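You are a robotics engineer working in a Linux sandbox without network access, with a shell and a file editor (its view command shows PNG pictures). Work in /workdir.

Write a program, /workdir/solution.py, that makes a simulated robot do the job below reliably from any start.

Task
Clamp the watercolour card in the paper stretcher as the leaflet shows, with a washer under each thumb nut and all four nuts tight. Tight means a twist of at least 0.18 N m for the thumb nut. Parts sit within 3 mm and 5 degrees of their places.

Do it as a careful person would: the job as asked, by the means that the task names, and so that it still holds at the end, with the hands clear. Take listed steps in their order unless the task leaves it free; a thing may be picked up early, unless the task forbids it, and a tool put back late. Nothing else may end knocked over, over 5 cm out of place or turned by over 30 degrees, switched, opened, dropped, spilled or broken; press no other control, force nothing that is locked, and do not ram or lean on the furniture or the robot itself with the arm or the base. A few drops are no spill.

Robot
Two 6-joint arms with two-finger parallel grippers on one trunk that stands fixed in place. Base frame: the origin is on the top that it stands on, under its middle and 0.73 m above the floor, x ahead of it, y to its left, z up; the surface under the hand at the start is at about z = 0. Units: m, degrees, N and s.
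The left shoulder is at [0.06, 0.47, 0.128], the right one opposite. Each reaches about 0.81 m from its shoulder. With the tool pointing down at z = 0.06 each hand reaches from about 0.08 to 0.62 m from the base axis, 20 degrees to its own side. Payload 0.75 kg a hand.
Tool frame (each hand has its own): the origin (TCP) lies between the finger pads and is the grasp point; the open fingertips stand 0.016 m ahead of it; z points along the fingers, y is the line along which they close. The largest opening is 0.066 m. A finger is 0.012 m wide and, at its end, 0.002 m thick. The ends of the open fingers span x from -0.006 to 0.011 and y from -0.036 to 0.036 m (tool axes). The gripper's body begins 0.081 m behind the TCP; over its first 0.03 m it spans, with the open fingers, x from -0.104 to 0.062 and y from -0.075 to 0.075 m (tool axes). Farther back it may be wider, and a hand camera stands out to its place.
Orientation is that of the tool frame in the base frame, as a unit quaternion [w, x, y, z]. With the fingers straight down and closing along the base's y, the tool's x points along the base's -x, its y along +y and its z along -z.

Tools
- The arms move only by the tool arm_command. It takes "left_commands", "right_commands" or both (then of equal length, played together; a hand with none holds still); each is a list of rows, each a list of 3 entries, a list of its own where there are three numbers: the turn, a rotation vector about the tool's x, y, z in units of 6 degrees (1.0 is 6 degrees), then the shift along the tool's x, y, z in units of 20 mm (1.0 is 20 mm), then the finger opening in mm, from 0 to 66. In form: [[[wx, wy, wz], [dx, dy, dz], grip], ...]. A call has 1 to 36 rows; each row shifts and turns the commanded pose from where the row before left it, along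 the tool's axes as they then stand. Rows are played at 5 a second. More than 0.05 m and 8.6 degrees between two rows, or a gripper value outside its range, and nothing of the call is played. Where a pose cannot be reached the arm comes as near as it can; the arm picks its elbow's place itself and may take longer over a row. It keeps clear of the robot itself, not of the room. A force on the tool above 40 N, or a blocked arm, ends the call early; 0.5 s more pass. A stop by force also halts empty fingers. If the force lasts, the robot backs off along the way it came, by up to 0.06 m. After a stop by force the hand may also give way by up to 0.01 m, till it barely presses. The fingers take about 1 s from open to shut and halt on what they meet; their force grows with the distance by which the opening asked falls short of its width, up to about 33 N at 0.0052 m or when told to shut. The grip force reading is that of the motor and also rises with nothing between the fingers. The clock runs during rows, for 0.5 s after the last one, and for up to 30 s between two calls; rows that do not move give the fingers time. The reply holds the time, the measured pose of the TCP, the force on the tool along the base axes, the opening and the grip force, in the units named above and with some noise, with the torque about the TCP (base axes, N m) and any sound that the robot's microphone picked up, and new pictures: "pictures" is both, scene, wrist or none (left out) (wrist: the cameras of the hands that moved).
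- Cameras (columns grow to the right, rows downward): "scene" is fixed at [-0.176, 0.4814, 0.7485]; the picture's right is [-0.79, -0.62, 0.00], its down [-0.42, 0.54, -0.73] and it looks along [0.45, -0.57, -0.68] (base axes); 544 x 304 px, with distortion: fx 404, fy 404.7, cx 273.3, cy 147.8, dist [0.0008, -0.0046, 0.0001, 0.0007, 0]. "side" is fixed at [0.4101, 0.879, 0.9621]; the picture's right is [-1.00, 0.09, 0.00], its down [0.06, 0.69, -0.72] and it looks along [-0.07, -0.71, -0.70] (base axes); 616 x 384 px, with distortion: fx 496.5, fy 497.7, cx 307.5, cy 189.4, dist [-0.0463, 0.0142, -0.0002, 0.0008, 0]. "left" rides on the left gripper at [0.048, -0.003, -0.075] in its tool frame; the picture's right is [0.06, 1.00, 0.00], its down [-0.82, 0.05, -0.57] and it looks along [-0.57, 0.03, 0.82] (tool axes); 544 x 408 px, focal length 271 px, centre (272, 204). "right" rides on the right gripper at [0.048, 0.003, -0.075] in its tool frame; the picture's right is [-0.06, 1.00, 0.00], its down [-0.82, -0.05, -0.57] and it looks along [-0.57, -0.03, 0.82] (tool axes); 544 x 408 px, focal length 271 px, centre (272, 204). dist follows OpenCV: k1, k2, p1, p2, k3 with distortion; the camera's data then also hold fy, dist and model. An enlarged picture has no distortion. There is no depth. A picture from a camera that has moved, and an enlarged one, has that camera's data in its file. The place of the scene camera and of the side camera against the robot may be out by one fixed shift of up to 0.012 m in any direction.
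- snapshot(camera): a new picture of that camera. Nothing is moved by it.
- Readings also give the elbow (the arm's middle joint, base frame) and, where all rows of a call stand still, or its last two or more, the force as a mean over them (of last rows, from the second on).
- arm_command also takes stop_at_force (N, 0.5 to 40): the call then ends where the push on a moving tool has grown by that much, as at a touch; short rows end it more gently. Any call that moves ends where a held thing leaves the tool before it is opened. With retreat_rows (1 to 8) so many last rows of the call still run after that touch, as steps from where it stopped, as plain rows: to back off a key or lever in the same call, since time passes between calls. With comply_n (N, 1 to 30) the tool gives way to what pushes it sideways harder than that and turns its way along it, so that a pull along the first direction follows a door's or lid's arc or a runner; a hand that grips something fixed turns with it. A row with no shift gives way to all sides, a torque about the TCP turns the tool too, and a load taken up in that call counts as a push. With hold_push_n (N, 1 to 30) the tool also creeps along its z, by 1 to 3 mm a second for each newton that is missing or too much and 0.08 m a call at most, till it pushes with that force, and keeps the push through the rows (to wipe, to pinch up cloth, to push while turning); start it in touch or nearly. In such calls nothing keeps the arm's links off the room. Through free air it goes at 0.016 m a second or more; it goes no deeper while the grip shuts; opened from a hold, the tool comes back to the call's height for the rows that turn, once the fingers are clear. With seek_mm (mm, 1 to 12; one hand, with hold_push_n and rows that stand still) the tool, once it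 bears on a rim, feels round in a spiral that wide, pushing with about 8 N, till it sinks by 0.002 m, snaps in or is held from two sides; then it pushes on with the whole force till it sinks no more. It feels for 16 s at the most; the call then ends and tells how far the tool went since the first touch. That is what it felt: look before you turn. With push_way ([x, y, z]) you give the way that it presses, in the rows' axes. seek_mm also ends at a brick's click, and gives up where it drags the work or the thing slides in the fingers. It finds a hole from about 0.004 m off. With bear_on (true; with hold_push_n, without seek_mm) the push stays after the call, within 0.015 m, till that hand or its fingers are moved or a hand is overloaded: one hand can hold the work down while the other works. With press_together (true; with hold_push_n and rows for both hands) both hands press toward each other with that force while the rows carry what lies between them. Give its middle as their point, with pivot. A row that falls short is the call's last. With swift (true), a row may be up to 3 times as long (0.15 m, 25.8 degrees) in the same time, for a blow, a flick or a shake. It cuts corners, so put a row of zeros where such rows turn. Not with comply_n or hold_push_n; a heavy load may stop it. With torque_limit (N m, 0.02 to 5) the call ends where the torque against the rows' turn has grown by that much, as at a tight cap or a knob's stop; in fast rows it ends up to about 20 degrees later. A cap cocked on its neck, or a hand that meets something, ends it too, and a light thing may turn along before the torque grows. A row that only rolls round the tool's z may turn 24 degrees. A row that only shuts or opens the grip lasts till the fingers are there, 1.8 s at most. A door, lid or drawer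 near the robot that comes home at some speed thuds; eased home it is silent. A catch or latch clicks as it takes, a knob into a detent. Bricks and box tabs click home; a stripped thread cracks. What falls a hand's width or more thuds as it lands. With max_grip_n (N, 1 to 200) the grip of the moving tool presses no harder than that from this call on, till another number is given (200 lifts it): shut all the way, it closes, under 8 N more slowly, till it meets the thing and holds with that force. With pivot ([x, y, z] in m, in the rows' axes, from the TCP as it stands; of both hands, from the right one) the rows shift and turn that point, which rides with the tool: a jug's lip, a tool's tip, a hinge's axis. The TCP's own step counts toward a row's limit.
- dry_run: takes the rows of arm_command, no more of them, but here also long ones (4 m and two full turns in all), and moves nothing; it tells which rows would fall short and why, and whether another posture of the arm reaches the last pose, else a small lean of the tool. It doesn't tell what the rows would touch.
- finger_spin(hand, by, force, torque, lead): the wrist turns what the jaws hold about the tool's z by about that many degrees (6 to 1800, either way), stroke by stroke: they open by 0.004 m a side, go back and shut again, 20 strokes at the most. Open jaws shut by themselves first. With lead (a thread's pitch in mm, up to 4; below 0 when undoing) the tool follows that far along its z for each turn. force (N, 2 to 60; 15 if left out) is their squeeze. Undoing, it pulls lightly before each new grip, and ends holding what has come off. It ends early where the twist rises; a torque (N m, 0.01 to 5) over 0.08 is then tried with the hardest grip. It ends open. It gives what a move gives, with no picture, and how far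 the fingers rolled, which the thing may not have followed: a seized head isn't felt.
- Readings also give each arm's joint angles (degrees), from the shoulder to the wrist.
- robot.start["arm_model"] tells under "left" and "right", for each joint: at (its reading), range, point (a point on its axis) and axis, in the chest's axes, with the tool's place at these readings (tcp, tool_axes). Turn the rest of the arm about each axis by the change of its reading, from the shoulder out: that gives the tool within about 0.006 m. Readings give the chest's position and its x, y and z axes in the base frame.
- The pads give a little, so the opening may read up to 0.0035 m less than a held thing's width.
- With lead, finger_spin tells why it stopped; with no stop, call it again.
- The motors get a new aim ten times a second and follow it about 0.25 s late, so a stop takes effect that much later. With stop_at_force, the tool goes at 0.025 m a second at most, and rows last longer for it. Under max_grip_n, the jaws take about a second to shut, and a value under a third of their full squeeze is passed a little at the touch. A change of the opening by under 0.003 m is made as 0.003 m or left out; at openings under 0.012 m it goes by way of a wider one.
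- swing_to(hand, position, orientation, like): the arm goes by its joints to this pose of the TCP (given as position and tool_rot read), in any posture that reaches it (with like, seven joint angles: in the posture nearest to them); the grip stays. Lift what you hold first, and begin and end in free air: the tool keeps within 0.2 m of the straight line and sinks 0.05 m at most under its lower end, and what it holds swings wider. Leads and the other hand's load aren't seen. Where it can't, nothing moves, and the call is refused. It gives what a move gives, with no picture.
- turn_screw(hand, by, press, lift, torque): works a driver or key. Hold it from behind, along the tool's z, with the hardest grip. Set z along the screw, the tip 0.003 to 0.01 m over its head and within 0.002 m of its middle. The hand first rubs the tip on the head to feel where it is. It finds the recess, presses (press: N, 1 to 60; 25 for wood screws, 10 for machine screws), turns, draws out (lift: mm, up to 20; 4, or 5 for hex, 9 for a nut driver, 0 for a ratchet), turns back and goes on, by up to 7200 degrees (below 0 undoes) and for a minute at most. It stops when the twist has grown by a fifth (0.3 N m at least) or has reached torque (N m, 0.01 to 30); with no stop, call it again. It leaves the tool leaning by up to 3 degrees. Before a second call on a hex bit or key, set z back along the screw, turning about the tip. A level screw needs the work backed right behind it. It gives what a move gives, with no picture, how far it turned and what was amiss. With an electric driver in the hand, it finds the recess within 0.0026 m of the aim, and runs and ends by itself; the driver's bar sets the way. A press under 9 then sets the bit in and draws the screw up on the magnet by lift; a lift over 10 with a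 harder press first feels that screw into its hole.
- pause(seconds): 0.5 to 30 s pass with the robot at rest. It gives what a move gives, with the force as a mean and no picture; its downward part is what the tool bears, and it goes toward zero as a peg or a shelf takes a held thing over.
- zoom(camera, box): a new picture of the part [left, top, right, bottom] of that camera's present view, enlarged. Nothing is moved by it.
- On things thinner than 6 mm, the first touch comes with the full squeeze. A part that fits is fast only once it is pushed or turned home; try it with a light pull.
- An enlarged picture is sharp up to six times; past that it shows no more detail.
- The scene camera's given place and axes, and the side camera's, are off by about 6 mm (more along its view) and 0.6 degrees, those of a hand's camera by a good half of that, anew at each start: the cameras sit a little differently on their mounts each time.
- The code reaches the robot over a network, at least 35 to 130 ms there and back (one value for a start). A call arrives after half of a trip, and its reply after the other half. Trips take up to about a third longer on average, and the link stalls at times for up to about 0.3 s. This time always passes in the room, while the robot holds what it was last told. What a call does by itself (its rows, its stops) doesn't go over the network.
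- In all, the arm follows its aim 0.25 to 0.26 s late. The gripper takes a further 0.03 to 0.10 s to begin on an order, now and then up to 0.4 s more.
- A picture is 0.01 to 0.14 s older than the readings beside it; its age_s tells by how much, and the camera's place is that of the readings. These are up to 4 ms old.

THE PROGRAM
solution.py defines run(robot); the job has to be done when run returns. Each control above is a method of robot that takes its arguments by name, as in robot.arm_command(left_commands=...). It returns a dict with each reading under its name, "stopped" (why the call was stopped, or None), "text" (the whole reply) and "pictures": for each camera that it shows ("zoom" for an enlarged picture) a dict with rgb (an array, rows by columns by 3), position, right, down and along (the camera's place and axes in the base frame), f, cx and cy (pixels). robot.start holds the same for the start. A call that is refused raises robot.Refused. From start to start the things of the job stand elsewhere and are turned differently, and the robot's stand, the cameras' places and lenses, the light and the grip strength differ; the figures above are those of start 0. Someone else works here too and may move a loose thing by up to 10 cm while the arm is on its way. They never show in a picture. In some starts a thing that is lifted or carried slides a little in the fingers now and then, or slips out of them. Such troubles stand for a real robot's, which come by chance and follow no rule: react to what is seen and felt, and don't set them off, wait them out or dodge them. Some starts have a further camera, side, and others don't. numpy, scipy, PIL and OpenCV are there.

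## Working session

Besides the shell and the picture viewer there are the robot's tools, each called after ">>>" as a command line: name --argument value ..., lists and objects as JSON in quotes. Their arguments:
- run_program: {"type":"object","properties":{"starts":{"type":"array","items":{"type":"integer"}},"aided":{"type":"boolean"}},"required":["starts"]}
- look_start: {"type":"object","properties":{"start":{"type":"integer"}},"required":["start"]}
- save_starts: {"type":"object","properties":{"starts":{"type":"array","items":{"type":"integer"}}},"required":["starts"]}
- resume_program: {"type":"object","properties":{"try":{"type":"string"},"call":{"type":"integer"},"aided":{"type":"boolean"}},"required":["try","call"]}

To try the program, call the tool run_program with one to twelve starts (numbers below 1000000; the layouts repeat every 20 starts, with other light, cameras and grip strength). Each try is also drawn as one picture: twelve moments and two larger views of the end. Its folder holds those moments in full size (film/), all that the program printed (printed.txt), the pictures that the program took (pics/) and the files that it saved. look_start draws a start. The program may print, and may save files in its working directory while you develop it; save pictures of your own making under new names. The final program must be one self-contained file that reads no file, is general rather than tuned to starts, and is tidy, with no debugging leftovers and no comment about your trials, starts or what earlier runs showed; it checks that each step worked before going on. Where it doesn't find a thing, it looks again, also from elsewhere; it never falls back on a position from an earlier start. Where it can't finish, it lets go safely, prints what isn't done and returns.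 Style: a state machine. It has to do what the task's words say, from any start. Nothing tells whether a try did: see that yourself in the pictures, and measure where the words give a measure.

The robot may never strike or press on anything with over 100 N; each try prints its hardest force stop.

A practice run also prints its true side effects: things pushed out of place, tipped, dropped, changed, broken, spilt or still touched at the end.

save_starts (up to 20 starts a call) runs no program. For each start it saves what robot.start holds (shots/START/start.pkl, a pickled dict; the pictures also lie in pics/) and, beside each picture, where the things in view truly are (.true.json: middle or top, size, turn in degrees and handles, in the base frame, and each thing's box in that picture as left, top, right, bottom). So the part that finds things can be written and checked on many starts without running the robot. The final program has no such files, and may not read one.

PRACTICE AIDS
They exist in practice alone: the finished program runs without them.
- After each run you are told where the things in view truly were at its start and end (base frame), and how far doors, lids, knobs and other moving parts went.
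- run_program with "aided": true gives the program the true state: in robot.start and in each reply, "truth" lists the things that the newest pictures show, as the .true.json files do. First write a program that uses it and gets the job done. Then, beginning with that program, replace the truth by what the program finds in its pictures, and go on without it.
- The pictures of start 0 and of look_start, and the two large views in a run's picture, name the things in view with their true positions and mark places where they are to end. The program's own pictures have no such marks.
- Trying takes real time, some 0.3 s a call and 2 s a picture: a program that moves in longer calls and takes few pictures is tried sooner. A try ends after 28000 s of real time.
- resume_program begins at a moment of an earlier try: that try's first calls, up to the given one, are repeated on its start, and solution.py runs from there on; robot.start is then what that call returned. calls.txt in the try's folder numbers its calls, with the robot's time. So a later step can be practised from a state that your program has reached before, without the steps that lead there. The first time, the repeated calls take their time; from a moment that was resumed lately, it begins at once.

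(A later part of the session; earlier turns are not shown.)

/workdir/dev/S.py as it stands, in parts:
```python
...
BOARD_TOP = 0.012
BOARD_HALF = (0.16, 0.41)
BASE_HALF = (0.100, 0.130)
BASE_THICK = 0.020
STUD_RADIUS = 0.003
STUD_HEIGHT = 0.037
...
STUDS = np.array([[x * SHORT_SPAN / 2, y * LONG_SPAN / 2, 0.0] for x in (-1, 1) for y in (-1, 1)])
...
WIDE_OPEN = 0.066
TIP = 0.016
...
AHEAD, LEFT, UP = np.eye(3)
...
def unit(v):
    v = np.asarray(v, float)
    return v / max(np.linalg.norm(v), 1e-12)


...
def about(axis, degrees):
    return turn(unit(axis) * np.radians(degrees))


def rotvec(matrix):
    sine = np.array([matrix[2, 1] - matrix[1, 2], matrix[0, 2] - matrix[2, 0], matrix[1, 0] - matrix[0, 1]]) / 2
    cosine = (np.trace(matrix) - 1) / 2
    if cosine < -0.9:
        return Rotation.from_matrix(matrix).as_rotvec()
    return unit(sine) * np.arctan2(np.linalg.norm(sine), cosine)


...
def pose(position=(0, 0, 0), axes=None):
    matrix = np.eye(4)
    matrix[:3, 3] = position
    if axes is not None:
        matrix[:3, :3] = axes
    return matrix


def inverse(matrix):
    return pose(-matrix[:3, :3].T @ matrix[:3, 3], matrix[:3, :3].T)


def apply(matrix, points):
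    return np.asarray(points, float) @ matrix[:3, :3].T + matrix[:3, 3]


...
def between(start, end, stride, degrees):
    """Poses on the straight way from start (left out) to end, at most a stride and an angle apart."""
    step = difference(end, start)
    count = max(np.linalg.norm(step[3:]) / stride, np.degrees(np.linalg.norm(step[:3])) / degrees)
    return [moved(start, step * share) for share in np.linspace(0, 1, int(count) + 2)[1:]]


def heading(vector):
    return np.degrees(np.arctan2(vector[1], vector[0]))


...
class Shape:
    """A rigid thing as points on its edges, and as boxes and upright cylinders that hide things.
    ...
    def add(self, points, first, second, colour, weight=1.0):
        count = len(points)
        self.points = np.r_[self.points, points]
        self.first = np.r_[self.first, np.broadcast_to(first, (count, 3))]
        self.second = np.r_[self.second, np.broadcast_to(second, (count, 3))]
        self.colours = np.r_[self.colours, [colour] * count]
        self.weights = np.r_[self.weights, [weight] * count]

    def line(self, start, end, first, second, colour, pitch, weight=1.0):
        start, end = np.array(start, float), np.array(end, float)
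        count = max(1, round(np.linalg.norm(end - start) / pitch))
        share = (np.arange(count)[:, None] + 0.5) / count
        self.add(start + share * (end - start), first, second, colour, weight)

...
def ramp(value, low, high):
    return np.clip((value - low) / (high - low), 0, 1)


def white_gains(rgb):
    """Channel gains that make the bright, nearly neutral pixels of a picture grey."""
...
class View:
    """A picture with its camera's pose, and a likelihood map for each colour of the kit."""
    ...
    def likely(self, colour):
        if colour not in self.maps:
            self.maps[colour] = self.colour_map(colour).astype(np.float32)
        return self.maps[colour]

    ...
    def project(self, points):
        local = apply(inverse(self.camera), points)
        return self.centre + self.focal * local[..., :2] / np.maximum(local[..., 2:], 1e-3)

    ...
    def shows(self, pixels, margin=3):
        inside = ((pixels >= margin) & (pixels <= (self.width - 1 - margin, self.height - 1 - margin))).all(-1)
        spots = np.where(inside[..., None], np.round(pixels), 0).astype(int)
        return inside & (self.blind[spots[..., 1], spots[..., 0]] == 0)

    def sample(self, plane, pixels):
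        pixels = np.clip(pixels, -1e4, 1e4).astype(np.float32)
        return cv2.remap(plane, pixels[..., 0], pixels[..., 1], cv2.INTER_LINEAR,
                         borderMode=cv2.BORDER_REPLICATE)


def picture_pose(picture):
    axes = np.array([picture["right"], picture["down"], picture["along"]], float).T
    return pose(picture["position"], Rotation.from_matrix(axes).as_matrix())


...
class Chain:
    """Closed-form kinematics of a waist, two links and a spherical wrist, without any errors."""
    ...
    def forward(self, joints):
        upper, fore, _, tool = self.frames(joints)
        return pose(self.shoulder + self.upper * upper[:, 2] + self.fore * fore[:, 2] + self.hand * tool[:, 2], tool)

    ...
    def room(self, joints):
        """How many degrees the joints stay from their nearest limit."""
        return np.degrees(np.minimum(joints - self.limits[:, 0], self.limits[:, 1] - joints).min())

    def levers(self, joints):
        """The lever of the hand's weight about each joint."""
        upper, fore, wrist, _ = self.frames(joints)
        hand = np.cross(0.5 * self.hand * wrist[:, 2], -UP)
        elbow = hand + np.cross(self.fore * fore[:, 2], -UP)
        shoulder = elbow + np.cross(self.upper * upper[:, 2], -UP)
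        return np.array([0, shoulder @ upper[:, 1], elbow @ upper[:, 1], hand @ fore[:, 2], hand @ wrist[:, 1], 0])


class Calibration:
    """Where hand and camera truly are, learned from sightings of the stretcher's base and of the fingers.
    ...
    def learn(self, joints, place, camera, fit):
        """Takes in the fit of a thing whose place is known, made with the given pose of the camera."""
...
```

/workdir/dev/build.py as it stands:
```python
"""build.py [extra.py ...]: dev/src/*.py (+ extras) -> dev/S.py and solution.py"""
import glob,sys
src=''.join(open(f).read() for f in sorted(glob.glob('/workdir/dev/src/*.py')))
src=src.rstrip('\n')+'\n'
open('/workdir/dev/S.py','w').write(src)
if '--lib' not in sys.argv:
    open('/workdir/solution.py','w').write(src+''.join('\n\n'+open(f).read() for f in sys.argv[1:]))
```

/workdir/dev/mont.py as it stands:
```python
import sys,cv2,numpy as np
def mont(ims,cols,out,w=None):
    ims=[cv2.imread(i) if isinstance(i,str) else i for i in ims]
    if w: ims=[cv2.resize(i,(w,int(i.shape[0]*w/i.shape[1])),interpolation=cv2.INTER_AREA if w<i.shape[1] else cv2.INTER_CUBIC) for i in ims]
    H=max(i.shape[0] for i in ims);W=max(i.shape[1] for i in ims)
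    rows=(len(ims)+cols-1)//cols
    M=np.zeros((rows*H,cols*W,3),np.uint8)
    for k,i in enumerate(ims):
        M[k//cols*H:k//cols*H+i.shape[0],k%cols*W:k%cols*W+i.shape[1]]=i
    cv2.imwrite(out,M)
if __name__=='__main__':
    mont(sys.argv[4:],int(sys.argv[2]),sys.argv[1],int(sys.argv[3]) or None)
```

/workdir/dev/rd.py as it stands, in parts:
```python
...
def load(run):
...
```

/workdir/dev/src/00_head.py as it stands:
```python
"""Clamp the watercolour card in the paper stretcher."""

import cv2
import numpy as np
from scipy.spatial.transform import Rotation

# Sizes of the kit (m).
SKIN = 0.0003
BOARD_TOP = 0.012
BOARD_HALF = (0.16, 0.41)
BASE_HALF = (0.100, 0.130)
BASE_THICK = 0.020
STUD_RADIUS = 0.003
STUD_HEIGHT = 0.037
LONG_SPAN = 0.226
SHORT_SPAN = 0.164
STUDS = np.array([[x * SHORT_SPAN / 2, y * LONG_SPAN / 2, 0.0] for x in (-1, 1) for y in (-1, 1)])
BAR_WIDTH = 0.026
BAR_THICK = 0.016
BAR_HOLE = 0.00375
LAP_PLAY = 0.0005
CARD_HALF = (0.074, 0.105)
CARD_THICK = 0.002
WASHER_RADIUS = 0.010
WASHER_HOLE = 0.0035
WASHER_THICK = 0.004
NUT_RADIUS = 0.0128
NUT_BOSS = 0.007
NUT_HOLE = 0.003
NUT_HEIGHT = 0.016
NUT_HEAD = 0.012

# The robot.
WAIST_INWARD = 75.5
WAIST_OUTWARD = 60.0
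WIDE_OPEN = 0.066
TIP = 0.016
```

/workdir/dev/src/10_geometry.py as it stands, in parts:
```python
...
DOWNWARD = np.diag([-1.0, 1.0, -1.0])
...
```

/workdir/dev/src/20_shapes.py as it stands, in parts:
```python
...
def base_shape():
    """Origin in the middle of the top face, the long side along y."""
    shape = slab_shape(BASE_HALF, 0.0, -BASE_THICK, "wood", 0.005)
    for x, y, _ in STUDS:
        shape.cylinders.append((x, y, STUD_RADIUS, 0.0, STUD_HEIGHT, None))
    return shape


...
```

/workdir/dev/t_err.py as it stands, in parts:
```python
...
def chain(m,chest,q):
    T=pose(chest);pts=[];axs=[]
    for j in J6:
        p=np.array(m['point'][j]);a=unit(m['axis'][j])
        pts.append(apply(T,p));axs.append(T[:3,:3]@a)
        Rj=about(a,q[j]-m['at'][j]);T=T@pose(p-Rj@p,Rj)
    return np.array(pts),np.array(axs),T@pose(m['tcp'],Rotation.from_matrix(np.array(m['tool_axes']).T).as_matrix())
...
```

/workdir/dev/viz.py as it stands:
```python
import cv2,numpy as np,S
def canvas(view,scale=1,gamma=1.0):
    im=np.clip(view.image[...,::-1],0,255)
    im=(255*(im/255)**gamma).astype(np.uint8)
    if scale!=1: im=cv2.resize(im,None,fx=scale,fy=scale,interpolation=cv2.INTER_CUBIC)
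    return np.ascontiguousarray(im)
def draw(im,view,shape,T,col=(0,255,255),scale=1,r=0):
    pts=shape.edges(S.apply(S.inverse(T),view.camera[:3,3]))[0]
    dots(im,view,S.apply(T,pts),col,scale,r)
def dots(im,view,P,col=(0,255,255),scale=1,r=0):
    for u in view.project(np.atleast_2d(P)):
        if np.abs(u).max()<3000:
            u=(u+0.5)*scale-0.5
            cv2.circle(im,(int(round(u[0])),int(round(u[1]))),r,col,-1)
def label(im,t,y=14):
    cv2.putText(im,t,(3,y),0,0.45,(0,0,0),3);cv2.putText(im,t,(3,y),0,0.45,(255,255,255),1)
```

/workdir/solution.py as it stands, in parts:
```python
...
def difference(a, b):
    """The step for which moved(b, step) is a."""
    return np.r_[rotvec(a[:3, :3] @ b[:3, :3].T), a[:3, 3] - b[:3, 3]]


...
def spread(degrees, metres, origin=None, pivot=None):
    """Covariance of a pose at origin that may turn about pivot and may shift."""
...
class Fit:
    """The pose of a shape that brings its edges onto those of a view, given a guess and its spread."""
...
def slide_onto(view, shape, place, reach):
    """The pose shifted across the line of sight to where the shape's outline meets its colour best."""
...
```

View /workdir/dev/m.png

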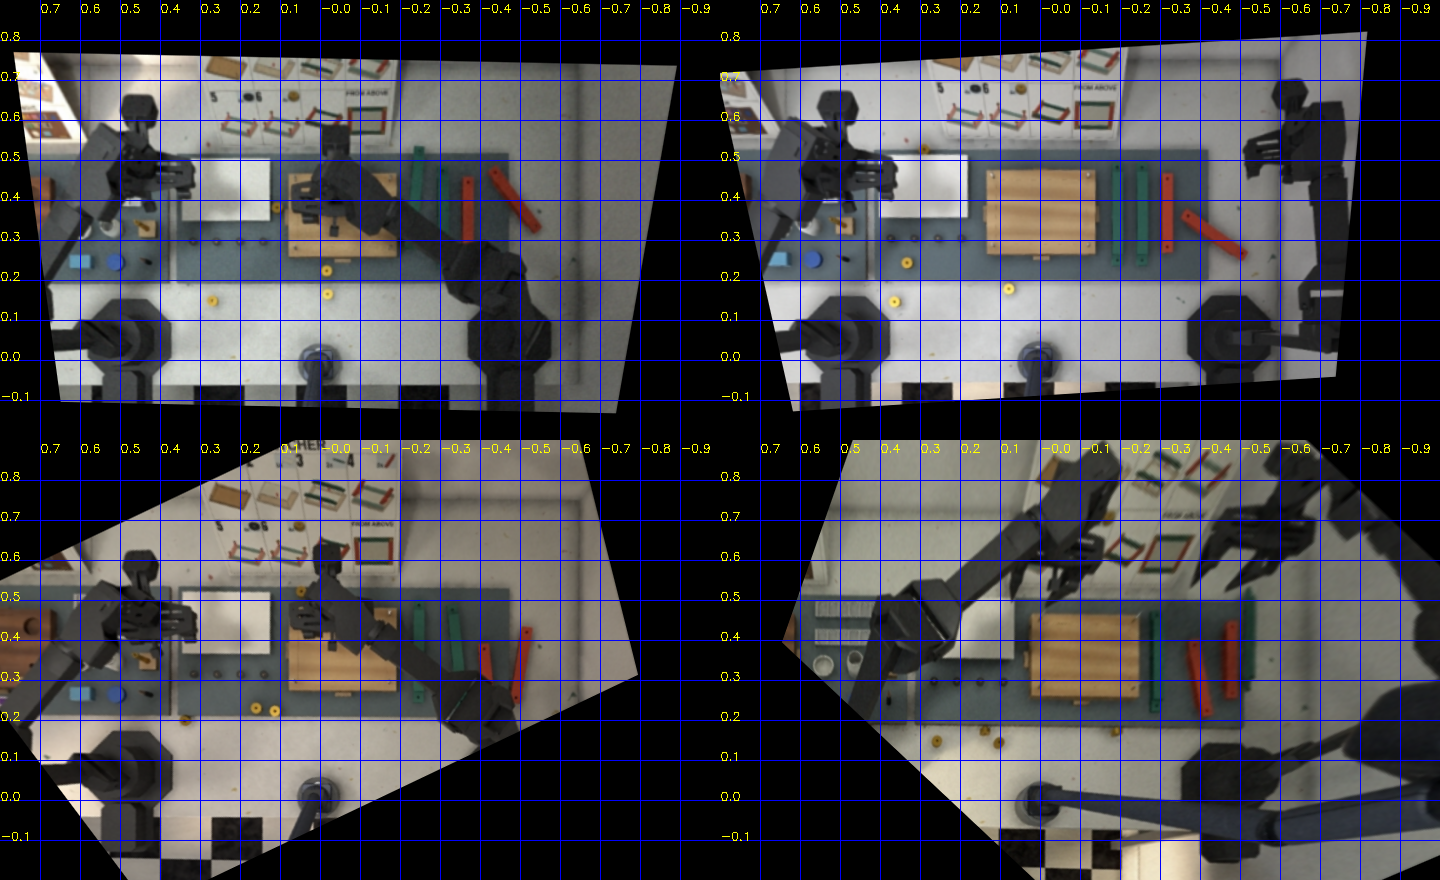

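```bash
cd /workdir; python3 - <<'E'
p='/workdir/dev/src/40_kinematics.py';s=open(p).read()
s=s.replace('''        hand = np.cross(0.5 * self.hand * wrist[:, 2], -UP)
        elbow = hand + np.cross(self.fore * fore[:, 2], -UP)
        shoulder = elbow + np.cross(self.upper * upper[:, 2], -UP)
        return np.array([0, shoulder @ upper[:, 1], elbow @ upper[:, 1], hand @ fore[:, 2], hand @ wrist[:, 1], 0])
''','''        hand = 0.5 * self.hand * np.array([-wrist[1, 2], wrist[0, 2], 0])
        elbow = hand @ upper[:, 1] + self.fore * np.sin(joints[1] + joints[2])
        return np.array([0, elbow + self.upper * np.sin(joints[1]), elbow, hand @ fore[:, 2], hand @ wrist[:, 1], 0])
''')
open(p,'w').write(s)
p='/workdir/dev/src/20_shapes.py';s=open(p).read()
s=s.rstrip('\n')+'''


def finger_edges(gap, side):
    """In the tool's frame: the two corners of a fingertip, and the ways its outline runs back from them."""
    near, far = np.array([0.0083, side * gap / 2, TIP]), np.array([-0.0017, side * gap / 2, TIP])
    return near, far, np.array([0.2, side * 0.44, -1.0]), np.array([-0.36, side * 0.1, -1.0])


def fingers_shape(gap):
    shape = Shape()
    for side in (-1, 1):
        near, far, back, inner = finger_edges(gap, side)
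        corner = near + side * 0.00146 * LEFT
        pad = unit([0, -side, -0.1])
        shape.line(near, far, pad, UP, "black", 0.0005)
        shape.line(corner, corner + 0.02 * back, unit([1, 0, 0.2]), unit([0, side, 0.44]), "black", 0.001)
        shape.line(far, far + 0.045 * inner, pad, unit([-1, 0, 0.36]), "black", 0.002)
    return shape


def hand_cloud(gap):
    """Points all over the gripper in the tool's frame, and how much room each stands for."""
    points, pads = [], []
    for depth in (0, 0.002, 0.005, 0.009, 0.014, 0.02, 0.028, 0.038, 0.05, 0.065, 0.08):
        for x in np.linspace(-0.002 - 0.36 * depth, 0.0085 + 0.3 * depth, 4):
            for y in (0.1 * depth, 0.002 + 0.44 * depth):
                points += [(x, side * (gap / 2 + y), TIP - depth) for side in (-1, 1)]
                pads += [0.06 * depth] * 2
    for z in (-0.081, -0.111):
        for x in np.linspace(-0.104, 0.062, 10):
            for y in np.linspace(-0.075, 0.075, 9):
                points.append((x, y, z))
                pads.append(0.004)
    return np.array(points), np.array(pads)


'''
open(p,'w').write(s)
E
cat > dev/src/50_arm.py <<'E'
# ---------------------------------------------------------------- an arm

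class Trouble(Exception):
    """A step did not go as planned."""


class Arm:
    """One arm with its fingers and its camera. All poses here are true ones, after calibration.

    The joints are soft and have friction, so each is commanded ahead of where it should stand:
    by its droop under gravity, and by half its dead band in the way it is going.
    """

    BAND = np.radians([0.3, 0.55, 0.35, 0.15, 0.17, 0.28])
    DROOP = np.radians([0, -2.4, -1.7, 0, 0, 0])
    STRIDE = np.radians([3.5, 3.5, 4, 6, 6, 7])

    def __init__(self, robot, name):
        self.robot, self.name = robot, name
        start = robot.start
        picture = start["pictures"][name]
        self.chain = Chain(start["arm_model"][name], start["chest position"])
        self.calibration = Calibration(self.chain, inverse(self.reading(start)) @ picture_pose(picture))
        self.gains = white_gains(picture["rgb"])
        self.opening = WIDE_OPEN
        self.command = None
        self.bias, self.way = np.zeros(6), np.zeros(6)
        self.note(start)

    def reading(self, reply):
        w, x, y, z = reply[self.name + "_tool_rot"]
        return pose(reply[self.name + "_position"], Rotation.from_quat([x, y, z, w]).as_matrix())

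    def note(self, reply):
        """Takes in a reply; the camera's pose is finer than the other readings."""
        self.reply = reply
        self.picture = (reply.get("pictures") or {}).get(self.name)
        read = self.reading(reply)
        if self.picture is not None:
            read = picture_pose(self.picture) @ inverse(self.calibration.lens)
        self.joints = self.chain.solve(read)
        self.gap = reply[self.name + "_finger_gap"]
        self.force = np.array(reply[self.name + "_force"], float)
        self.torque = np.array(reply[self.name + "_ft_torque"], float)

    @property
    def tool(self):
        return self.calibration.tool(self.joints)

    def solve(self, tool, room=0.0):
        """The joints for a pose, or None where it is out of reach."""
        joints = self.calibration.joints(tool)
        return joints if self.chain.room(joints) >= room else None

    def droop(self, joints):
        return self.DROOP * self.chain.levers(joints) + self.bias

    def anchor(self):
        """Gives the arm an absolute command where it stands, so that rows can count from it."""
        self.command, self.way = self.joints + self.droop(self.joints), np.zeros(6)
        aim = self.chain.forward(self.command)
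        x, y, z, w = Rotation.from_matrix(aim[:3, :3]).as_quat().tolist()
        self.note(self.robot.swing_to(hand=self.name, position=aim[:3, 3].tolist(), orientation=[w, x, y, z],
                                      like=list(self.reply[self.name + "_joint angles"])))

    def row(self, start, end):
        step = inverse(start) @ end
        return [(np.degrees(rotvec(step[:3, :3])) / 6).tolist(), (step[:3, 3] / 0.02).tolist(), 1000 * self.opening]

    def play(self, commands, rest=1, look=False, **options):
        """Sends joint commands as rows. Returns why the arm stopped early, or None."""
        aims = [self.chain.forward(self.command)]
        for command in commands:
            aims += between(aims[-1], self.chain.forward(command), 0.045, 8.3)
        rows = [self.row(*pair) for pair in zip(aims, aims[1:] + aims[-1:] * rest)]
        for first in range(0, len(rows), 36):
            pictures = {"pictures": "wrist"} if look and first + 36 >= len(rows) else {}
            self.note(self.robot.arm_command(**{self.name + "_commands": rows[first:first + 36]},
                                             **pictures, **options))
            cause = self.reply["stopped"] or ("out of reach" if "out of reach" in self.reply["text"] else None)
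            if cause:
                self.command, self.way = self.joints + self.droop(self.joints), np.zeros(6)
                return cause
        self.command = commands[-1] if len(commands) else self.command
        return None

    def follow(self, path, free=True, **options):
        """Takes the joints along a path; in free air, the miss at its end corrects the droop."""
        commands, last, turned = [], self.joints, self.joints.copy()
        for joints in path:
            way = np.where(np.abs(joints - last) > 1e-4, np.sign(joints - last), self.way)
            turned = np.where(way != self.way, last, turned)
            self.way, last = way, joints
            commands.append(joints + self.droop(joints) + self.BAND * way)
        cause = self.play(commands, **options)
        if free and not cause:
            slack = self.command - self.joints - self.droop(self.joints)
            carried = (self.joints - turned) * self.way > np.radians(0.06)
            stuck = np.abs(last - self.joints) > np.radians(0.03)
            self.bias += np.where(carried | stuck, slack - self.BAND * self.way, 0)
        return cause

    def steps(self, start, end):
        count = int(np.abs((end - start) / self.STRIDE).max()) + 1
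        return [start + (end - start) * share for share in np.linspace(0, 1, count + 1)[1:]]

    def glide(self, target, stride=0.015, **options):
        """Moves the tool along a straight line."""
        path = [self.solve(tool, -1.0) for tool in between(self.tool, target, stride, 5)]
        if any(joints is None for joints in path):
            raise Trouble(f"the {self.name} arm cannot reach that far")
        return self.follow(path, **options)

    def view(self, picture=None):
        """The newest picture, with the camera's true pose and the fingers masked out."""
        if picture is None:
            if self.picture is None:
                self.play([], look=True)
            picture = self.picture
        tool = self.tool
        view = View(picture, self.gains, tool @ self.calibration.eye())
        for side in (-1, 1):
            near, far, back, inner = finger_edges(self.gap - 0.002, side)
            near, outward = near + (0.001, 0, 0.0007), side * 0.3 * LEFT
            corners = [near, near + side * 0.002 * LEFT, near + 0.028 * back, near + 0.028 * back + outward,
                       far + 0.075 * inner + outward, far + 0.075 * inner, far]
            cv2.fillPoly(view.blind, [view.project(apply(tool, corners)).astype(np.int32)], 1)
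        return view

    def aimed(self, axes, point, row, distance):
        """The tool's pose with these axes whose camera has the point on a row of its picture."""
        eye = self.calibration.eye()
        ray = eye[:3, :3] @ unit([0, row, 1])
        return pose(point - axes @ (eye[:3, 3] + distance * ray), axes)


E
cat > dev/src/55_room.py <<'E'
# ---------------------------------------------------------------- what stands in the way

def solid(place, half, radius=0.0):
    """A box whose upright edges are rounded off by a radius, which adds to its size."""
    return inverse(place), np.array(half, float), radius


def clearance(solids, points, pads=0.0):
    """The least distance from the points to the solids; below zero where they overlap."""
    back, half, radius = (np.array(part) for part in zip(*solids))
    local = np.abs(points @ back[:, :3, :3].transpose(0, 2, 1) + back[:, None, :3, 3]) - half[:, None]
    flat = np.hypot(*np.maximum(local[..., :2], 0).T).T + np.minimum(local[..., :2].max(2), 0) - radius[:, None]
    outside = np.hypot(np.maximum(flat, 0), np.maximum(local[..., 2], 0))
    return (outside + np.minimum(np.maximum(flat, local[..., 2]), 0) - pads).min()


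def surroundings(base):
    """Table, board and base, and the zones past the board's edges that the hands keep out of."""
    floor = base @ pose(-(BASE_THICK + BOARD_TOP) * UP)
    solids = [solid(floor @ pose(-0.1 * UP), (2, 2, 0.1)),
              solid(floor, (*BOARD_HALF, BOARD_TOP)),
              solid(base @ pose(-0.5 * BASE_THICK * UP), (*BASE_HALF, BASE_THICK / 2)),
              solid(floor @ pose((BOARD_HALF[0] + 0.02, 0, 0), about(LEFT, 35)) @ pose(0.1 * AHEAD), (0.1, 2, 0.4)),
              solid(floor @ pose(-(BOARD_HALF[1] + 0.27) * LEFT), (2, 0.1, 1)),
              solid(floor @ pose((BOARD_HALF[1] + 0.35) * LEFT), (BOARD_HALF[0], 0.3, 0.095))]
    solids += [solid(base @ pose(stud), (0, 0, STUD_HEIGHT), STUD_RADIUS) for stud in STUDS]
    return solids


E
cat > dev/src/60_finding.py <<'E'
# ---------------------------------------------------------------- finding things

class Plan:
    """The work top from above at some height, pieced together from views."""

    CELL = 0.003

    def __init__(self, views, height):
        self.views = views
        axes = np.arange(0.0, 0.7, self.CELL), np.arange(-0.75, 0.6, self.CELL)
        self.points = np.stack([*np.meshgrid(*axes, indexing="ij"), np.full((len(axes[0]), len(axes[1])), height)], -1)
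        self.pixels = [view.project(self.points) for view in views]
        self.seen = [view.shows(pixels) * (1 - view.sample(view.likely("black"), pixels))
                     for view, pixels in zip(views, self.pixels)]

    def share(self, colour):
        """How much of each cell has this colour, over the views that show it."""
        votes = sum(view.sample(view.likely(colour), pixels) * seen
                    for view, pixels, seen in zip(self.views, self.pixels, self.seen))
        return (votes / (sum(self.seen) + 0.05)).astype(np.float32)

    def stencil(self, half, yaw):
        reach = int(np.hypot(*half) / self.CELL) + 1
        cells = self.CELL * np.stack(np.mgrid[-reach:reach + 1, -reach:reach + 1], -1)
        inside = ramp((half - np.abs(cells @ about(UP, yaw)[:2, :2])).min(-1), -self.CELL / 2, self.CELL / 2)
        return inside.astype(np.float32)

    def cover(self, share, half, yaw):
        """For each cell, the share summed over a turned rectangle about it."""
        return cv2.filter2D(share, -1, self.stencil(np.array(half), yaw), borderType=cv2.BORDER_CONSTANT)

    def best(self, rate, yaws):
        """The highest rating of any cell at any yaw, and the pose for it."""
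        found = []
        for yaw in yaws:
            rating = rate(yaw)
            cell = np.unravel_index(rating.argmax(), rating.shape)
            found.append((rating[cell], pose(self.points[cell], about(UP, yaw))))
        return max(found, key=lambda item: item[0])


def find_base(views):
    """A wooden rectangle with the board's colour round it, or None."""
    plan = Plan(views, BOARD_TOP + BASE_THICK)
    wood, board = plan.share("wood"), plan.share("board")
    outer = np.add(BASE_HALF, 0.03)
    rating, place = plan.best(lambda yaw: plan.cover(2 * wood - 2 * board, BASE_HALF, yaw)
                              + plan.cover(board - wood, outer, yaw), range(-90, 90, 3))
    return place if rating * plan.CELL ** 2 > 0.4 * 4 * np.prod(BASE_HALF) else None


E
python3 dev/build.py --lib; python3 - <<'E'
import sys,time,pickle,json; sys.path.insert(0,'/workdir/dev')
from S import *
np.set_printoptions(precision=1,suppress=True,linewidth=200)
class R: pass
for i in range(20):
    s=pickle.load(open(f'shots/{i}/start.pkl','rb'));r=R();r.start=s
    tr=[t for c in s['pictures'] for t in json.load(open(f'shots/{i}/pics/000_{c}.true.json'))['things'] if t['name']=='stretcher base'][0]
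    t=time.time()
    arms=[Arm(r,h) for h in('left','right')]
    ng=[a.gains is None for a in arms]
    for a in arms:
        if a.gains is None:a.gains=np.ones(3)
    fixed=[View(s['pictures'][c],white_gains(s['pictures'][c]['rgb'])) for c in('scene','side') if c in s['pictures']]
    out=[]
    for vs in (fixed,fixed+[a.view() for a in arms]):
        b=find_base(vs)
        out.append(None if b is None else np.r_[(b[:2,3]-tr['centre'][:2])*1000,heading(b[:3,0])])
    print(i,len(fixed),ng,out,round(time.time()-t,2))
E
```

```text
0 2 [False, False] [array([0., 4., 0.]), array([ 0., -5.,  0.])] 2.53
1 2 [False, False] [array([-18.,  15.,  -6.]), array([-21.,   9.,  -6.])] 2.19
2 2 [False, False] [array([0., 4., 0.]), array([ 6., -2.,  0.])] 1.82
3 2 [False, False] [array([ -6., -11.,   0.]), array([ 0., -2., -6.])] 1.57
4 2 [False, False] [array([ 3., 11.,  0.]), array([15., -1.,  3.])] 1.68
5 2 [False, False] [array([-3., -6.,  0.]), array([ -3., -12.,   0.])] 1.88
6 2 [False, False] [array([-9.,  4.,  0.]), array([-9.,  4.,  0.])] 2.41
7 2 [False, False] [array([-6.,  4.,  0.]), array([0., 4., 0.])] 2.38
8 2 [False, False] [array([-3.,  1.,  0.]), array([-3.,  1.,  0.])] 2.4
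9 2 [False, False] [array([-3.,  3.,  0.]), array([0., 0., 0.])] 4.27
10 2 [False, False] [array([-12.,  -5.,   3.]), array([-6., -5., -3.])] 4.25
11 2 [False, False] [array([-12.,   6.,  -3.]), array([-9., 12., -3.])] 2.54Traceback (most recent call last):
  File "<stdin>", line 7, in <module>
IndexError: list index out of range
```

```bash
cd /workdir; cat > dev/truth.py <<'E'
import json,glob
def layout(i):
    out={}
    for f in glob.glob(f'/workdir/shots/{i%20}/pics/*.true.json'):
        for t in json.load(open(f))['things']: out[(t['name'],tuple(t['centre']))]=t
    return list(out.values())
E
python3 - <<'E'
import sys; sys.path.insert(0,'/workdir/dev')
from truth import *
for i in range(20):
    L=layout(i)
    b=[t for t in L if 'parts board' in t['name'] and 'stretcher' in t['name']]
    print(i,'yb',b[0]['centre'][1] if b else None,'base' if any(t['name']=='stretcher base' for t in L) else 'NOBASE',
      ' '.join(f"{t['name'][0].upper()}({t['centre'][0]:.2f},{t['centre'][1]:.2f},{t['centre'][2]*1000:.0f}|{t['yaw']:.0f},{t['tilt']})" for t in sorted(L,key=lambda t:t['name']) if 'bar' in t['name'] or 'nut' in t['name']))
print(sorted({t['name'] for i in range(20) for t in layout(i)}))
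E
```

```text
0 yb -0.058 base L(0.36,-0.24,20|0,0) L(0.28,-0.28,20|-179,0) S(0.36,-0.36,20|0,0) S(0.30,-0.47,20|139,12) T(0.18,-0.02,8|-5,0) T(0.19,0.15,11|-155,47) T(0.20,-0.10,20|50,0) T(0.51,0.07,20|65,0)
1 yb -0.108 base L(0.36,-0.29,20|0,0) L(0.42,-0.53,14|179,34) S(0.31,-0.40,20|-170,0) S(0.36,-0.47,20|0,0) T(0.15,0.09,8|13,0) T(0.18,0.13,12|-91,90) T(0.16,0.25,8|20,0) T(0.19,-0.20,12|-80,90)
2 yb -0.058 base L(0.36,-0.24,20|0,0) L(0.36,-0.30,20|0,0) S(0.36,-0.36,20|0,0) S(0.33,-0.48,18|108,8) T(0.43,0.10,20|-85,0) T(0.19,0.30,12|138,55) T(0.18,0.22,8|-142,0) T(0.19,-0.08,12|-118,54)
3 yb -0.058 base L(0.36,-0.24,20|0,0) L(0.36,-0.30,20|0,0) S(0.36,-0.36,20|0,0) S(0.35,-0.44,20|6,0) T(0.17,0.27,8|37,0) T(0.22,-0.03,20|-147,0) T(0.15,0.17,8|-117,0) T(0.47,0.10,20|119,0)
4 yb -0.158 base L(0.34,-0.35,20|-170,0) L(0.21,-0.16,20|-97,0) S(0.44,-0.46,20|170,0) S(0.28,-0.56,20|93,0) T(0.17,0.17,8|-8,0) T(0.14,0.12,8|-102,0) T(0.51,-0.12,20|-125,0) T(0.50,-0.05,20|-82,0)
5 yb -0.108 base L(0.36,-0.29,20|0,0) L(0.36,-0.35,20|0,0) S(0.36,-0.41,20|0,0) S(0.39,-0.52,20|42,12) T(0.21,0.13,20|-47,0) T(0.15,0.04,8|69,0) T(0.18,-0.03,8|162,0) T(0.23,-0.01,20|48,0)
6 yb -0.058 base L(0.36,-0.24,20|0,0) L(0.31,-0.29,20|-177,0) S(0.30,-0.36,20|6,0) S(0.38,-0.47,20|-161,0) T(0.14,0.16,8|87,0) T(0.51,0.10,20|-143,0) T(0.18,0.24,8|35,0) T(0.21,-0.08,20|141,0)
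7 yb -0.058 base L(0.41,-0.23,20|-5,0) L(0.36,-0.30,20|0,0) S(0.36,-0.36,20|0,0) S(0.40,-0.48,18|40,11) T(0.23,-0.02,20|-55,0) T(0.17,-0.02,8|101,0) T(0.38,0.10,20|-102,0) T(0.16,0.26,8|-32,0)
8 yb -0.058 base L(0.27,-0.23,20|173,0) L(0.36,-0.30,20|0,0) S(0.36,-0.36,20|0,0) S(0.34,-0.45,20|10,0) T(0.17,0.09,8|-28,0) T(0.25,0.19,20|-29,0) T(0.16,0.26,8|150,0) T(0.16,0.20,8|121,0)
9 yb -0.108 base L(0.36,-0.29,20|0,0) L(0.36,-0.35,20|0,0) S(0.47,-0.40,20|-176,0) S(0.32,-0.54,17|74,8) T(0.25,0.16,20|5,0) T(0.17,0.27,8|121,0) T(0.18,0.03,12|85,90) T(0.19,-0.05,12|-91,90)
10 yb -0.058 base L(0.36,-0.24,20|0,0) L(0.36,-0.30,20|0,0) S(0.42,-0.36,20|-4,0) S(0.41,-0.50,8|-180,0) T(0.17,0.05,8|-5,0) T(0.18,0.12,12|89,90) T(0.14,0.13,8|176,0) T(0.26,0.17,20|-176,0)
11 yb -0.108 base L(0.18,-0.15,10|93,179) L(0.36,-0.35,20|0,0) S(0.36,-0.41,20|0,0) S(0.38,-0.54,14|170,31) T(0.18,0.26,12|-86,90) T(0.19,0.18,10|71,25) T(0.50,-0.03,20|-74,0) T(0.23,0.06,20|135,0)
12 yb None NOBASE L(0.36,-0.19,20|0,0) L(0.36,-0.25,20|0,0) S(0.36,-0.31,20|0,0) S(0.31,-0.43,18|58,9) T(0.24,0.32,20|-74,0) T(0.18,0.07,8|30,0) T(0.15,0.35,8|162,0) T(0.51,0.27,20|-2,0)
13 yb -0.058 base L(0.32,-0.26,20|-179,0) L(0.36,-0.30,20|0,0) S(0.36,-0.36,20|0,0) S(0.35,-0.46,20|-6,0) T(0.17,0.27,8|100,0) T(0.18,0.31,8|-16,0) T(0.15,0.19,8|60,0) T(0.19,-0.10,12|100,90)
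14 yb -0.058 base L(0.36,-0.24,20|0,0) L(0.35,-0.34,20|6,0) S(0.33,-0.50,8|171,0) S(0.28,-0.41,20|-174,0) T(0.22,0.15,20|1,0) T(0.50,0.04,20|-101,0) T(0.19,0.33,10|-110,25) T(0.21,0.11,20|150,0)
15 yb -0.058 base L(0.41,-0.49,15|-171,13) L(0.30,-0.30,20|-2,0) S(0.34,-0.38,20|-180,0) S(0.36,-0.42,20|0,0) T(0.49,0.10,20|-65,0) T(0.16,0.24,8|177,0) T(0.18,0.06,8|80,0) T(0.16,0.17,8|-144,180)
16 yb -0.058 base L(0.36,-0.24,20|0,0) L(0.36,-0.30,20|0,0) S(0.36,-0.36,20|0,0) S(0.33,-0.50,8|173,0) T(0.24,0.21,20|29,0) T(0.16,-0.05,8|54,180) T(0.19,-0.11,10|-149,20) T(0.21,0.09,20|-77,0)
17 yb -0.058 base L(0.36,-0.24,20|0,0) L(0.36,-0.30,20|0,0) S(0.29,-0.37,20|7,0) S(0.41,-0.48,17|-16,17) T(0.21,0.05,20|-145,0) T(0.18,0.19,8|106,0) T(0.21,-0.14,20|-163,0) T(0.22,0.11,20|-99,0)
18 yb -0.058 base L(0.36,-0.24,20|0,0) L(0.36,-0.30,20|0,0) S(0.31,-0.37,20|176,0) S(0.35,-0.49,15|17,13) T(0.18,0.33,8|17,0) T(0.18,0.23,8|3,0) T(0.19,-0.05,11|-173,28) T(0.23,0.02,20|-149,0)
19 yb None base L(0.36,-0.29,20|0,0) L(0.36,-0.35,20|0,0) S(0.45,-0.51,20|90,0) S(0.31,-0.46,20|2,0) T(0.18,0.15,8|172,0) T(0.22,0.25,20|78,0) T(0.22,-0.04,20|-160,0) T(0.14,0.24,8|116,0)
['brush handle', 'brush head', 'long clamp bar', 'short clamp bar', 'stretcher base', 'stretcher leaflet', 'stretcher parts board', 'thumb nut', 'washer', 'water pot', 'watercolour card']
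```

```bash
cd /workdir; cat > dev/src/70_cell.py <<'E'
# ---------------------------------------------------------------- both arms at the work top

def leaning(yaw, pitch=0.0, roll=0.0):
    """Axes of a tool that points down, turned by yaw, then tipped toward its camera and to its side."""
    return about(UP, yaw) @ DOWNWARD @ about(LEFT, pitch) @ about(AHEAD, roll)


class Cell:
    """The two arms and what is known about the things before them."""

    def __init__(self, robot):
        self.robot = robot
        self.left, self.right = self.arms = Arm(robot, "left"), Arm(robot, "right")
        self.base = None
        self.base_shape = base_shape()
        self.fixed = []

    def solids(self, without=None):
        return self.fixed

    def room_for(self, arm, tool, gap=None, without=None):
        points, pads = hand_cloud(arm.opening if gap is None else gap)
        return clearance(self.solids(without), apply(tool, points), pads)

    def travel(self, arm, goal, **options):
        """Takes an arm to the given joints, over whatever lies between."""
        def room(joints):
            return self.room_for(arm, arm.calibration.tool(joints))

        wanted = min(0.025, room(arm.joints) - 0.001, room(goal) - 0.001)
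        for degrees in (0, 4, 8, 13, 20, 30):
            lift = np.radians([0, -degrees, 0, 0, degrees, 0])
            stops = [np.clip(joints + lift, *arm.chain.limits.T) for joints in (arm.joints, goal)] if degrees else []
            stops = [arm.joints, *stops, goal]
            path = [joints for pair in zip(stops, stops[1:]) for joints in arm.steps(*pair)]
            if all(room(joints) >= wanted for joints in path):
                return arm.follow(path, **options)
        raise Trouble(f"there is no free way for the {arm.name} arm")

    def park(self, arm):
        place = np.r_[arm.chain.shoulder[:2] + (0.24, 0), 0.24]
        goal = arm.chain.solve(pose(place, leaning(0)))
        if np.abs(goal - arm.joints).max() > 0.1:
            self.travel(arm, goal, rest=0)

    def sight_base(self, arm):
        """Finds the base in the hand's picture and learns from it."""
        view = arm.view()
        doubt = arm.calibration.doubt(arm.joints, self.base) + spread(0.3, 0.001)
        guess, reaches = self.base, (5, 3, 3)
        if np.trace(doubt[3:, 3:]) > 0.004 ** 2:
            guess, reaches = slide_onto(view, self.base_shape, self.base, 54), (16, 10, 5, 3, 3)
        fit = Fit(view, self.base_shape, guess, 4 * doubt, reaches)
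        good = fit.support > 0.7 and fit.count > 60
        if good:
            arm.calibration.learn(arm.joints, self.base, view.camera, fit)
        return view, fit, good

    def sight_fingers(self, arm):
        view = View(arm.picture, arm.gains, arm.calibration.eye())
        fit = Fit(view, fingers_shape(arm.gap), np.eye(4), spread(1, 0.004), (16, 8, 4, 3))
        good = fit.support > 0.6
        if good:
            arm.calibration.learn(None, np.eye(4), view.camera, fit)
        return view, fit, good

    def calibration_postures(self, arm, count):
        """Postures that look at the base and differ as much as they can."""
        postures = []
        for yaw, pitch, roll, distance in product(range(0, 360, 20), (-25, -5, 15), (-20, 0, 20), (0.23, 0.29)):
            tool = arm.aimed(leaning(yaw, pitch, roll), self.base[:3, 3], -0.3, distance)
            joints = arm.solve(tool, 5)
            if joints is not None and self.room_for(arm, tool) > 0.045:
                postures.append(joints)
        scaled = np.array(postures) * (3, 2, 2, 1.5, 1.5, 0.7)
        chosen = [np.linalg.norm(scaled - scaled.mean(0), axis=1).argmin()]
        while len(chosen) < count:
            chosen.append(np.linalg.norm(scaled[:, None] - scaled[chosen], axis=2).min(1).argmax())
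        return [postures[chosen[0]]] + sorted((postures[index] for index in chosen[1:]), key=lambda joints: joints[5])


E
sed -i 's/^import cv2$/from functools import lru_cache\nfrom itertools import product\n\nimport cv2/' dev/src/00_head.py
sed -i 's/^def hand_cloud(gap):/@lru_cache(64)\ndef hand_cloud(gap):/' dev/src/20_shapes.py
cat > dev/dbg.py <<'E'
"""dev helpers used inside experiments"""
import pickle,sys,time,numpy as np,cv2
np.set_printoptions(precision=2,suppress=True,linewidth=220)
class Log:
    """logs calls without the rgb arrays (they are in pics/)"""
    def __init__(s,robot,name='log.pkl'):
        s.r=robot;s.start=robot.start;s.Refused=robot.Refused;s.n=0
        s.f=open(name,'wb');pickle.dump(('start',{},dict(robot.start)),s.f);s.f.flush()
    def __getattr__(s,name):
        fn=getattr(s.r,name)
        def call(**k):
            out=fn(**k);s.n+=1
            o=dict(out)
            if o.get('pictures'): o['pictures']={c:{a:b for a,b in p.items() if a!='rgb'} for c,p in o['pictures'].items()}
            pickle.dump((name,k,o),s.f);s.f.flush()
            return out
        return call
_f=None
def say(*a):
    global _f
    if _f is None:_f=open('out.txt','w')
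    print(*a,file=_f,flush=True)
def mm(d): return np.r_[np.degrees(d[:3]),1000*d[3:]]
def extra(o): return [l for l in o['text'].split('\n') if not l.startswith(('left_','right_','chest','time_s')) and 'joints allow' not in l]
E
cat > dev/x_cal.py <<'E'
import sys; sys.path.insert(0,'/workdir/dev')
from dbg import *
from viz import canvas,draw,label
from mont import mont
def calibrate(robot,n=9,ims=None):
    cell=Cell(robot);st=robot.start
    fixed=[View(st['pictures'][c],white_gains(st['pictures'][c]['rgb'])) for c in('scene','side') if c in st['pictures']]
    cell.base=find_base(fixed+[a.view() for a in cell.arms]);cell.fixed=surroundings(cell.base)
    say('base',cell.base[:3,3]*1000,heading(cell.base[:3,0]))
    for a in cell.arms:
        a.anchor();cell.park(a)
    for a in cell.arms:
        for k,j in enumerate(cell.calibration_postures(a,n)):
            c=cell.travel(a,j,look=True,rest=2)
            v,f,g=cell.sight_base(a)
            say(a.name,k,c,np.degrees(j).round(),'sup %.2f %d'%(f.support,f.count),mm(difference(f.place,cell.base)),'miss',np.degrees(a.joints-j),'bias',np.degrees(a.bias))
            if ims is not None: im=canvas(v);im[v.blind>0]//=2;im[v.blind>0,2]+=60;draw(im,v,cell.base_shape,f.place);ims.append(im)
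            if k in (0,n-1):
                v,f,g=cell.sight_fingers(a);say('  fingers %.2f'%f.support,mm(difference(f.place,np.eye(4))))
        say('errors',np.degrees(a.calibration.errors[:12]),mm(a.calibration.errors[12:18]),mm(a.calibration.errors[18:]))
        cell.park(a)
    return cell
E
cat > dev/x1.py <<'E'
def run(robot):
    robot=Log(robot);ims=[];t0=time.time()
    cell=calibrate(robot,9,ims);mont(ims,5,'cal.png',400);say('real',time.time()-t0)
    for a in cell.arms:
        s=a.chain.side
        # touch the base with shut fingers, in small steps
        for xy,yaw in (((-0.05,0.08*s),0),((0.02,0.08*s),-80*s)):
            a.opening=0.0
            P=apply(cell.base,[xy[0],xy[1],0]);R=leaning(yaw)
            cell.travel(a,a.solve(pose(P+(TIP+0.05)*UP,R)),look=True,rest=2)
            v,f,g=cell.sight_base(a);say('close look sup %.2f %d'%(f.support,f.count),mm(difference(f.place,cell.base)))
            for h in (0.012,0.005,0.003,0.002,0.001,0,-0.001,-0.002,-0.004,-0.006,-0.01,0.02):
                T=pose(P+(TIP+h)*UP,R)
                c=a.follow([a.solve(T)],free=h>0.004,look=True,rest=1)
                say(a.name,'h',h*1000,c,'tip z %.2f'%(1000*(a.tool[2,3]-TIP-P[2])),mm(difference(a.tool,T)),a.force,a.gap)
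        a.opening=WIDE_OPEN
        cell.park(a)
    # photograph the right gripper
    l,r=cell.arms
    pics=[]
    G=pose([0.3,-0.08,0.16],leaning(0))
    cell.travel(l,l.solve(l.aimed(leaning(-90,-45),G[:3,3]+0.08*UP,-0.45,0.33)),look=True)
    for yaw,op in ((0,0.066),(90,0.066),(90,0.01),(180,0.03)):
        r.opening=op;cell.travel(r,r.solve(pose(G[:3,3],leaning(yaw))),look=True,rest=4)
        l.picture=None;v=l.view();pics.append((v.image.astype(np.uint8),v.camera,v.focal,v.centre,r.tool,r.gap))
    pickle.dump(pics,open('grip.pkl','wb'))
    say('real',time.time()-t0)
E
python3 dev/build.py dev/x_cal.py dev/x1.py; python3 -m py_compile solution.py
```

```text
(no output)
```

>>> run_program --starts '[0,1]'

```text
start 0: the program ran to its end; ended at 188 s after 88 calls; force stops 0; side effects: none; picture: runs/008_start0/film.png
truly, at the start (base frame, m): watercolour card middle [0.42, 0.222, 0.041], turned -90.0 degrees; long clamp bar middle [0.36, -0.243, 0.02], turned 0.0 degrees; short clamp bar middle [0.36, -0.363, 0.02], turned 0.0 degrees; long clamp bar middle [0.282, -0.285, 0.02], turned -179.0 degrees; short clamp bar middle [0.303, -0.471, 0.02], turned 139.0 degrees; washer middle [0.3, 0.307, 0.022], turned -90.0 degrees; washer middle [0.3, 0.25, 0.022], turned -90.0 degrees; washer middle [0.3, 0.193, 0.022], turned -90.0 degrees; washer middle [0.3, 0.136, 0.022], turned -90.0 degrees; thumb nut middle [0.185, -0.024, 0.008], turned -5.0 degrees; thumb nut middle [0.186, 0.149, 0.011], turned -155.0 degrees; thumb nut middle [0.202, -0.095, 0.02], turned 50.0 degrees; thumb nut middle [0.51, 0.069, 0.02], turned 65.0 degrees; stretcher base middle [0.36, -0.058, 0.041], turned -90.0 degrees; stretcher parts board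 middle [0.36, -0.058, 0.02], turned -90.0 degrees; brush handle middle [0.33, 0.417, 0.053], turned -90.0 degrees
truly, at the end (base frame, m): watercolour card middle [0.42, 0.222, 0.041], turned -90.0 degrees; long clamp bar middle [0.36, -0.243, 0.02], turned 0.0 degrees; short clamp bar middle [0.36, -0.363, 0.02], turned 0.0 degrees; long clamp bar middle [0.282, -0.285, 0.02], turned -179.0 degrees; short clamp bar middle [0.303, -0.471, 0.02], turned 139.0 degrees; washer middle [0.3, 0.307, 0.022], turned -90.0 degrees; washer middle [0.3, 0.25, 0.022], turned -90.0 degrees; washer middle [0.3, 0.193, 0.022], turned -90.0 degrees; washer middle [0.3, 0.136, 0.022], turned -90.0 degrees; thumb nut middle [0.185, -0.024, 0.008], turned -5.0 degrees; thumb nut middle [0.186, 0.149, 0.011], turned -155.0 degrees; thumb nut middle [0.202, -0.095, 0.02], turned 50.0 degrees; thumb nut middle [0.51, 0.069, 0.02], turned 65.0 degrees; stretcher base middle [0.36, -0.058, 0.041], turned -90.0 degrees; stretcher parts board middle [0.36, -0.058, 0.02], turned -90.0 degrees; stretcher leaflet middle [0.653, -0.064, 0.133], turned -90.0 degrees

start 1: the program crashed; ended at 119 s after 39 calls; force stops 0; side effects: none; picture: runs/008_start1/film.png
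truly, at the start (base frame, m): watercolour card middle [0.42, 0.172, 0.041], turned -90.0 degrees; long clamp bar middle [0.36, -0.293, 0.02], turned 0.0 degrees; short clamp bar middle [0.314, -0.395, 0.02], turned -170.0 degrees; long clamp bar middle [0.422, -0.532, 0.014], turned 179.0 degrees; short clamp bar middle [0.36, -0.473, 0.02], turned 0.0 degrees; washer middle [0.3, 0.257, 0.022], turned -90.0 degrees; washer middle [0.3, 0.2, 0.022], turned -90.0 degrees; washer middle [0.3, 0.143, 0.022], turned -90.0 degrees; washer middle [0.3, 0.086, 0.022], turned -90.0 degrees; thumb nut middle [0.154, 0.093, 0.008], turned 13.0 degrees; thumb nut middle [0.184, 0.128, 0.012], turned -91.0 degrees; thumb nut middle [0.156, 0.247, 0.008], turned 20.0 degrees; thumb nut middle [0.186, -0.199, 0.012], turned -80.0 degrees; stretcher base middle [0.36, -0.108, 0.041], turned -90.0 degrees; stretcher parts board middle [0.36, -0.108, 0.02], turned -90.0 degrees; stretcher leaflet middle [0.649, -0.132, 0.133], turned -90.0 degrees
truly, at the end (base frame, m): watercolour card middle [0.42, 0.172, 0.041], turned -90.0 degrees; long clamp bar middle [0.36, -0.293, 0.02], turned 0.0 degrees; short clamp bar middle [0.314, -0.395, 0.02], turned -170.0 degrees; long clamp bar middle [0.422, -0.532, 0.014], turned 179.0 degrees; short clamp bar middle [0.36, -0.473, 0.02], turned 0.0 degrees; washer middle [0.3, 0.257, 0.022], turned -90.0 degrees; washer middle [0.3, 0.2, 0.022], turned -90.0 degrees; washer middle [0.3, 0.143, 0.022], turned -90.0 degrees; washer middle [0.3, 0.086, 0.022], turned -90.0 degrees; thumb nut middle [0.154, 0.093, 0.008], turned 13.0 degrees; thumb nut middle [0.184, 0.128, 0.012], turned -91.0 degrees; thumb nut middle [0.156, 0.247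, 0.008], turned 20.0 degrees; thumb nut middle [0.186, -0.199, 0.012], turned -80.0 degrees; stretcher base middle [0.36, -0.108, 0.041], turned -90.0 degrees; stretcher parts board middle [0.36, -0.108, 0.02], turned -90.0 degrees; stretcher leaflet middle [0.649, -0.132, 0.133], turned -90.0 degrees
Traceback (most recent call last):
  File "solution.py", line 969, in run
    cell.travel(a,a.solve(pose(P+(TIP+0.05)*UP,R)),look=True,rest=2)
    ~~~~~~~~~~~^^^^^^^^^^^^^^^^^^^^^^^^^^^^^^^^^^^^^^^^^^^^^^^^^^^^^
  File "solution.py", line 884, in travel
    wanted = min(0.025, room(arm.joints) - 0.001, room(goal) - 0.001)
                                                  ~~~~^^^^^^
  File "solution.py", line 882, in room
    return self.room_for(arm, arm.calibration.tool(joints))
                              ~~~~~~~~~~~~~~~~~~~~^^^^^^^^
  File "solution.py", line 600, in tool
    bent = joints + errors[:6] + errors[6:12] * self.chain.levers(joints)
           ~~~~~~~^~~~~~~~~~~~
TypeError: unsupported operand type(s) for +: 'NoneType' and 'float'
```

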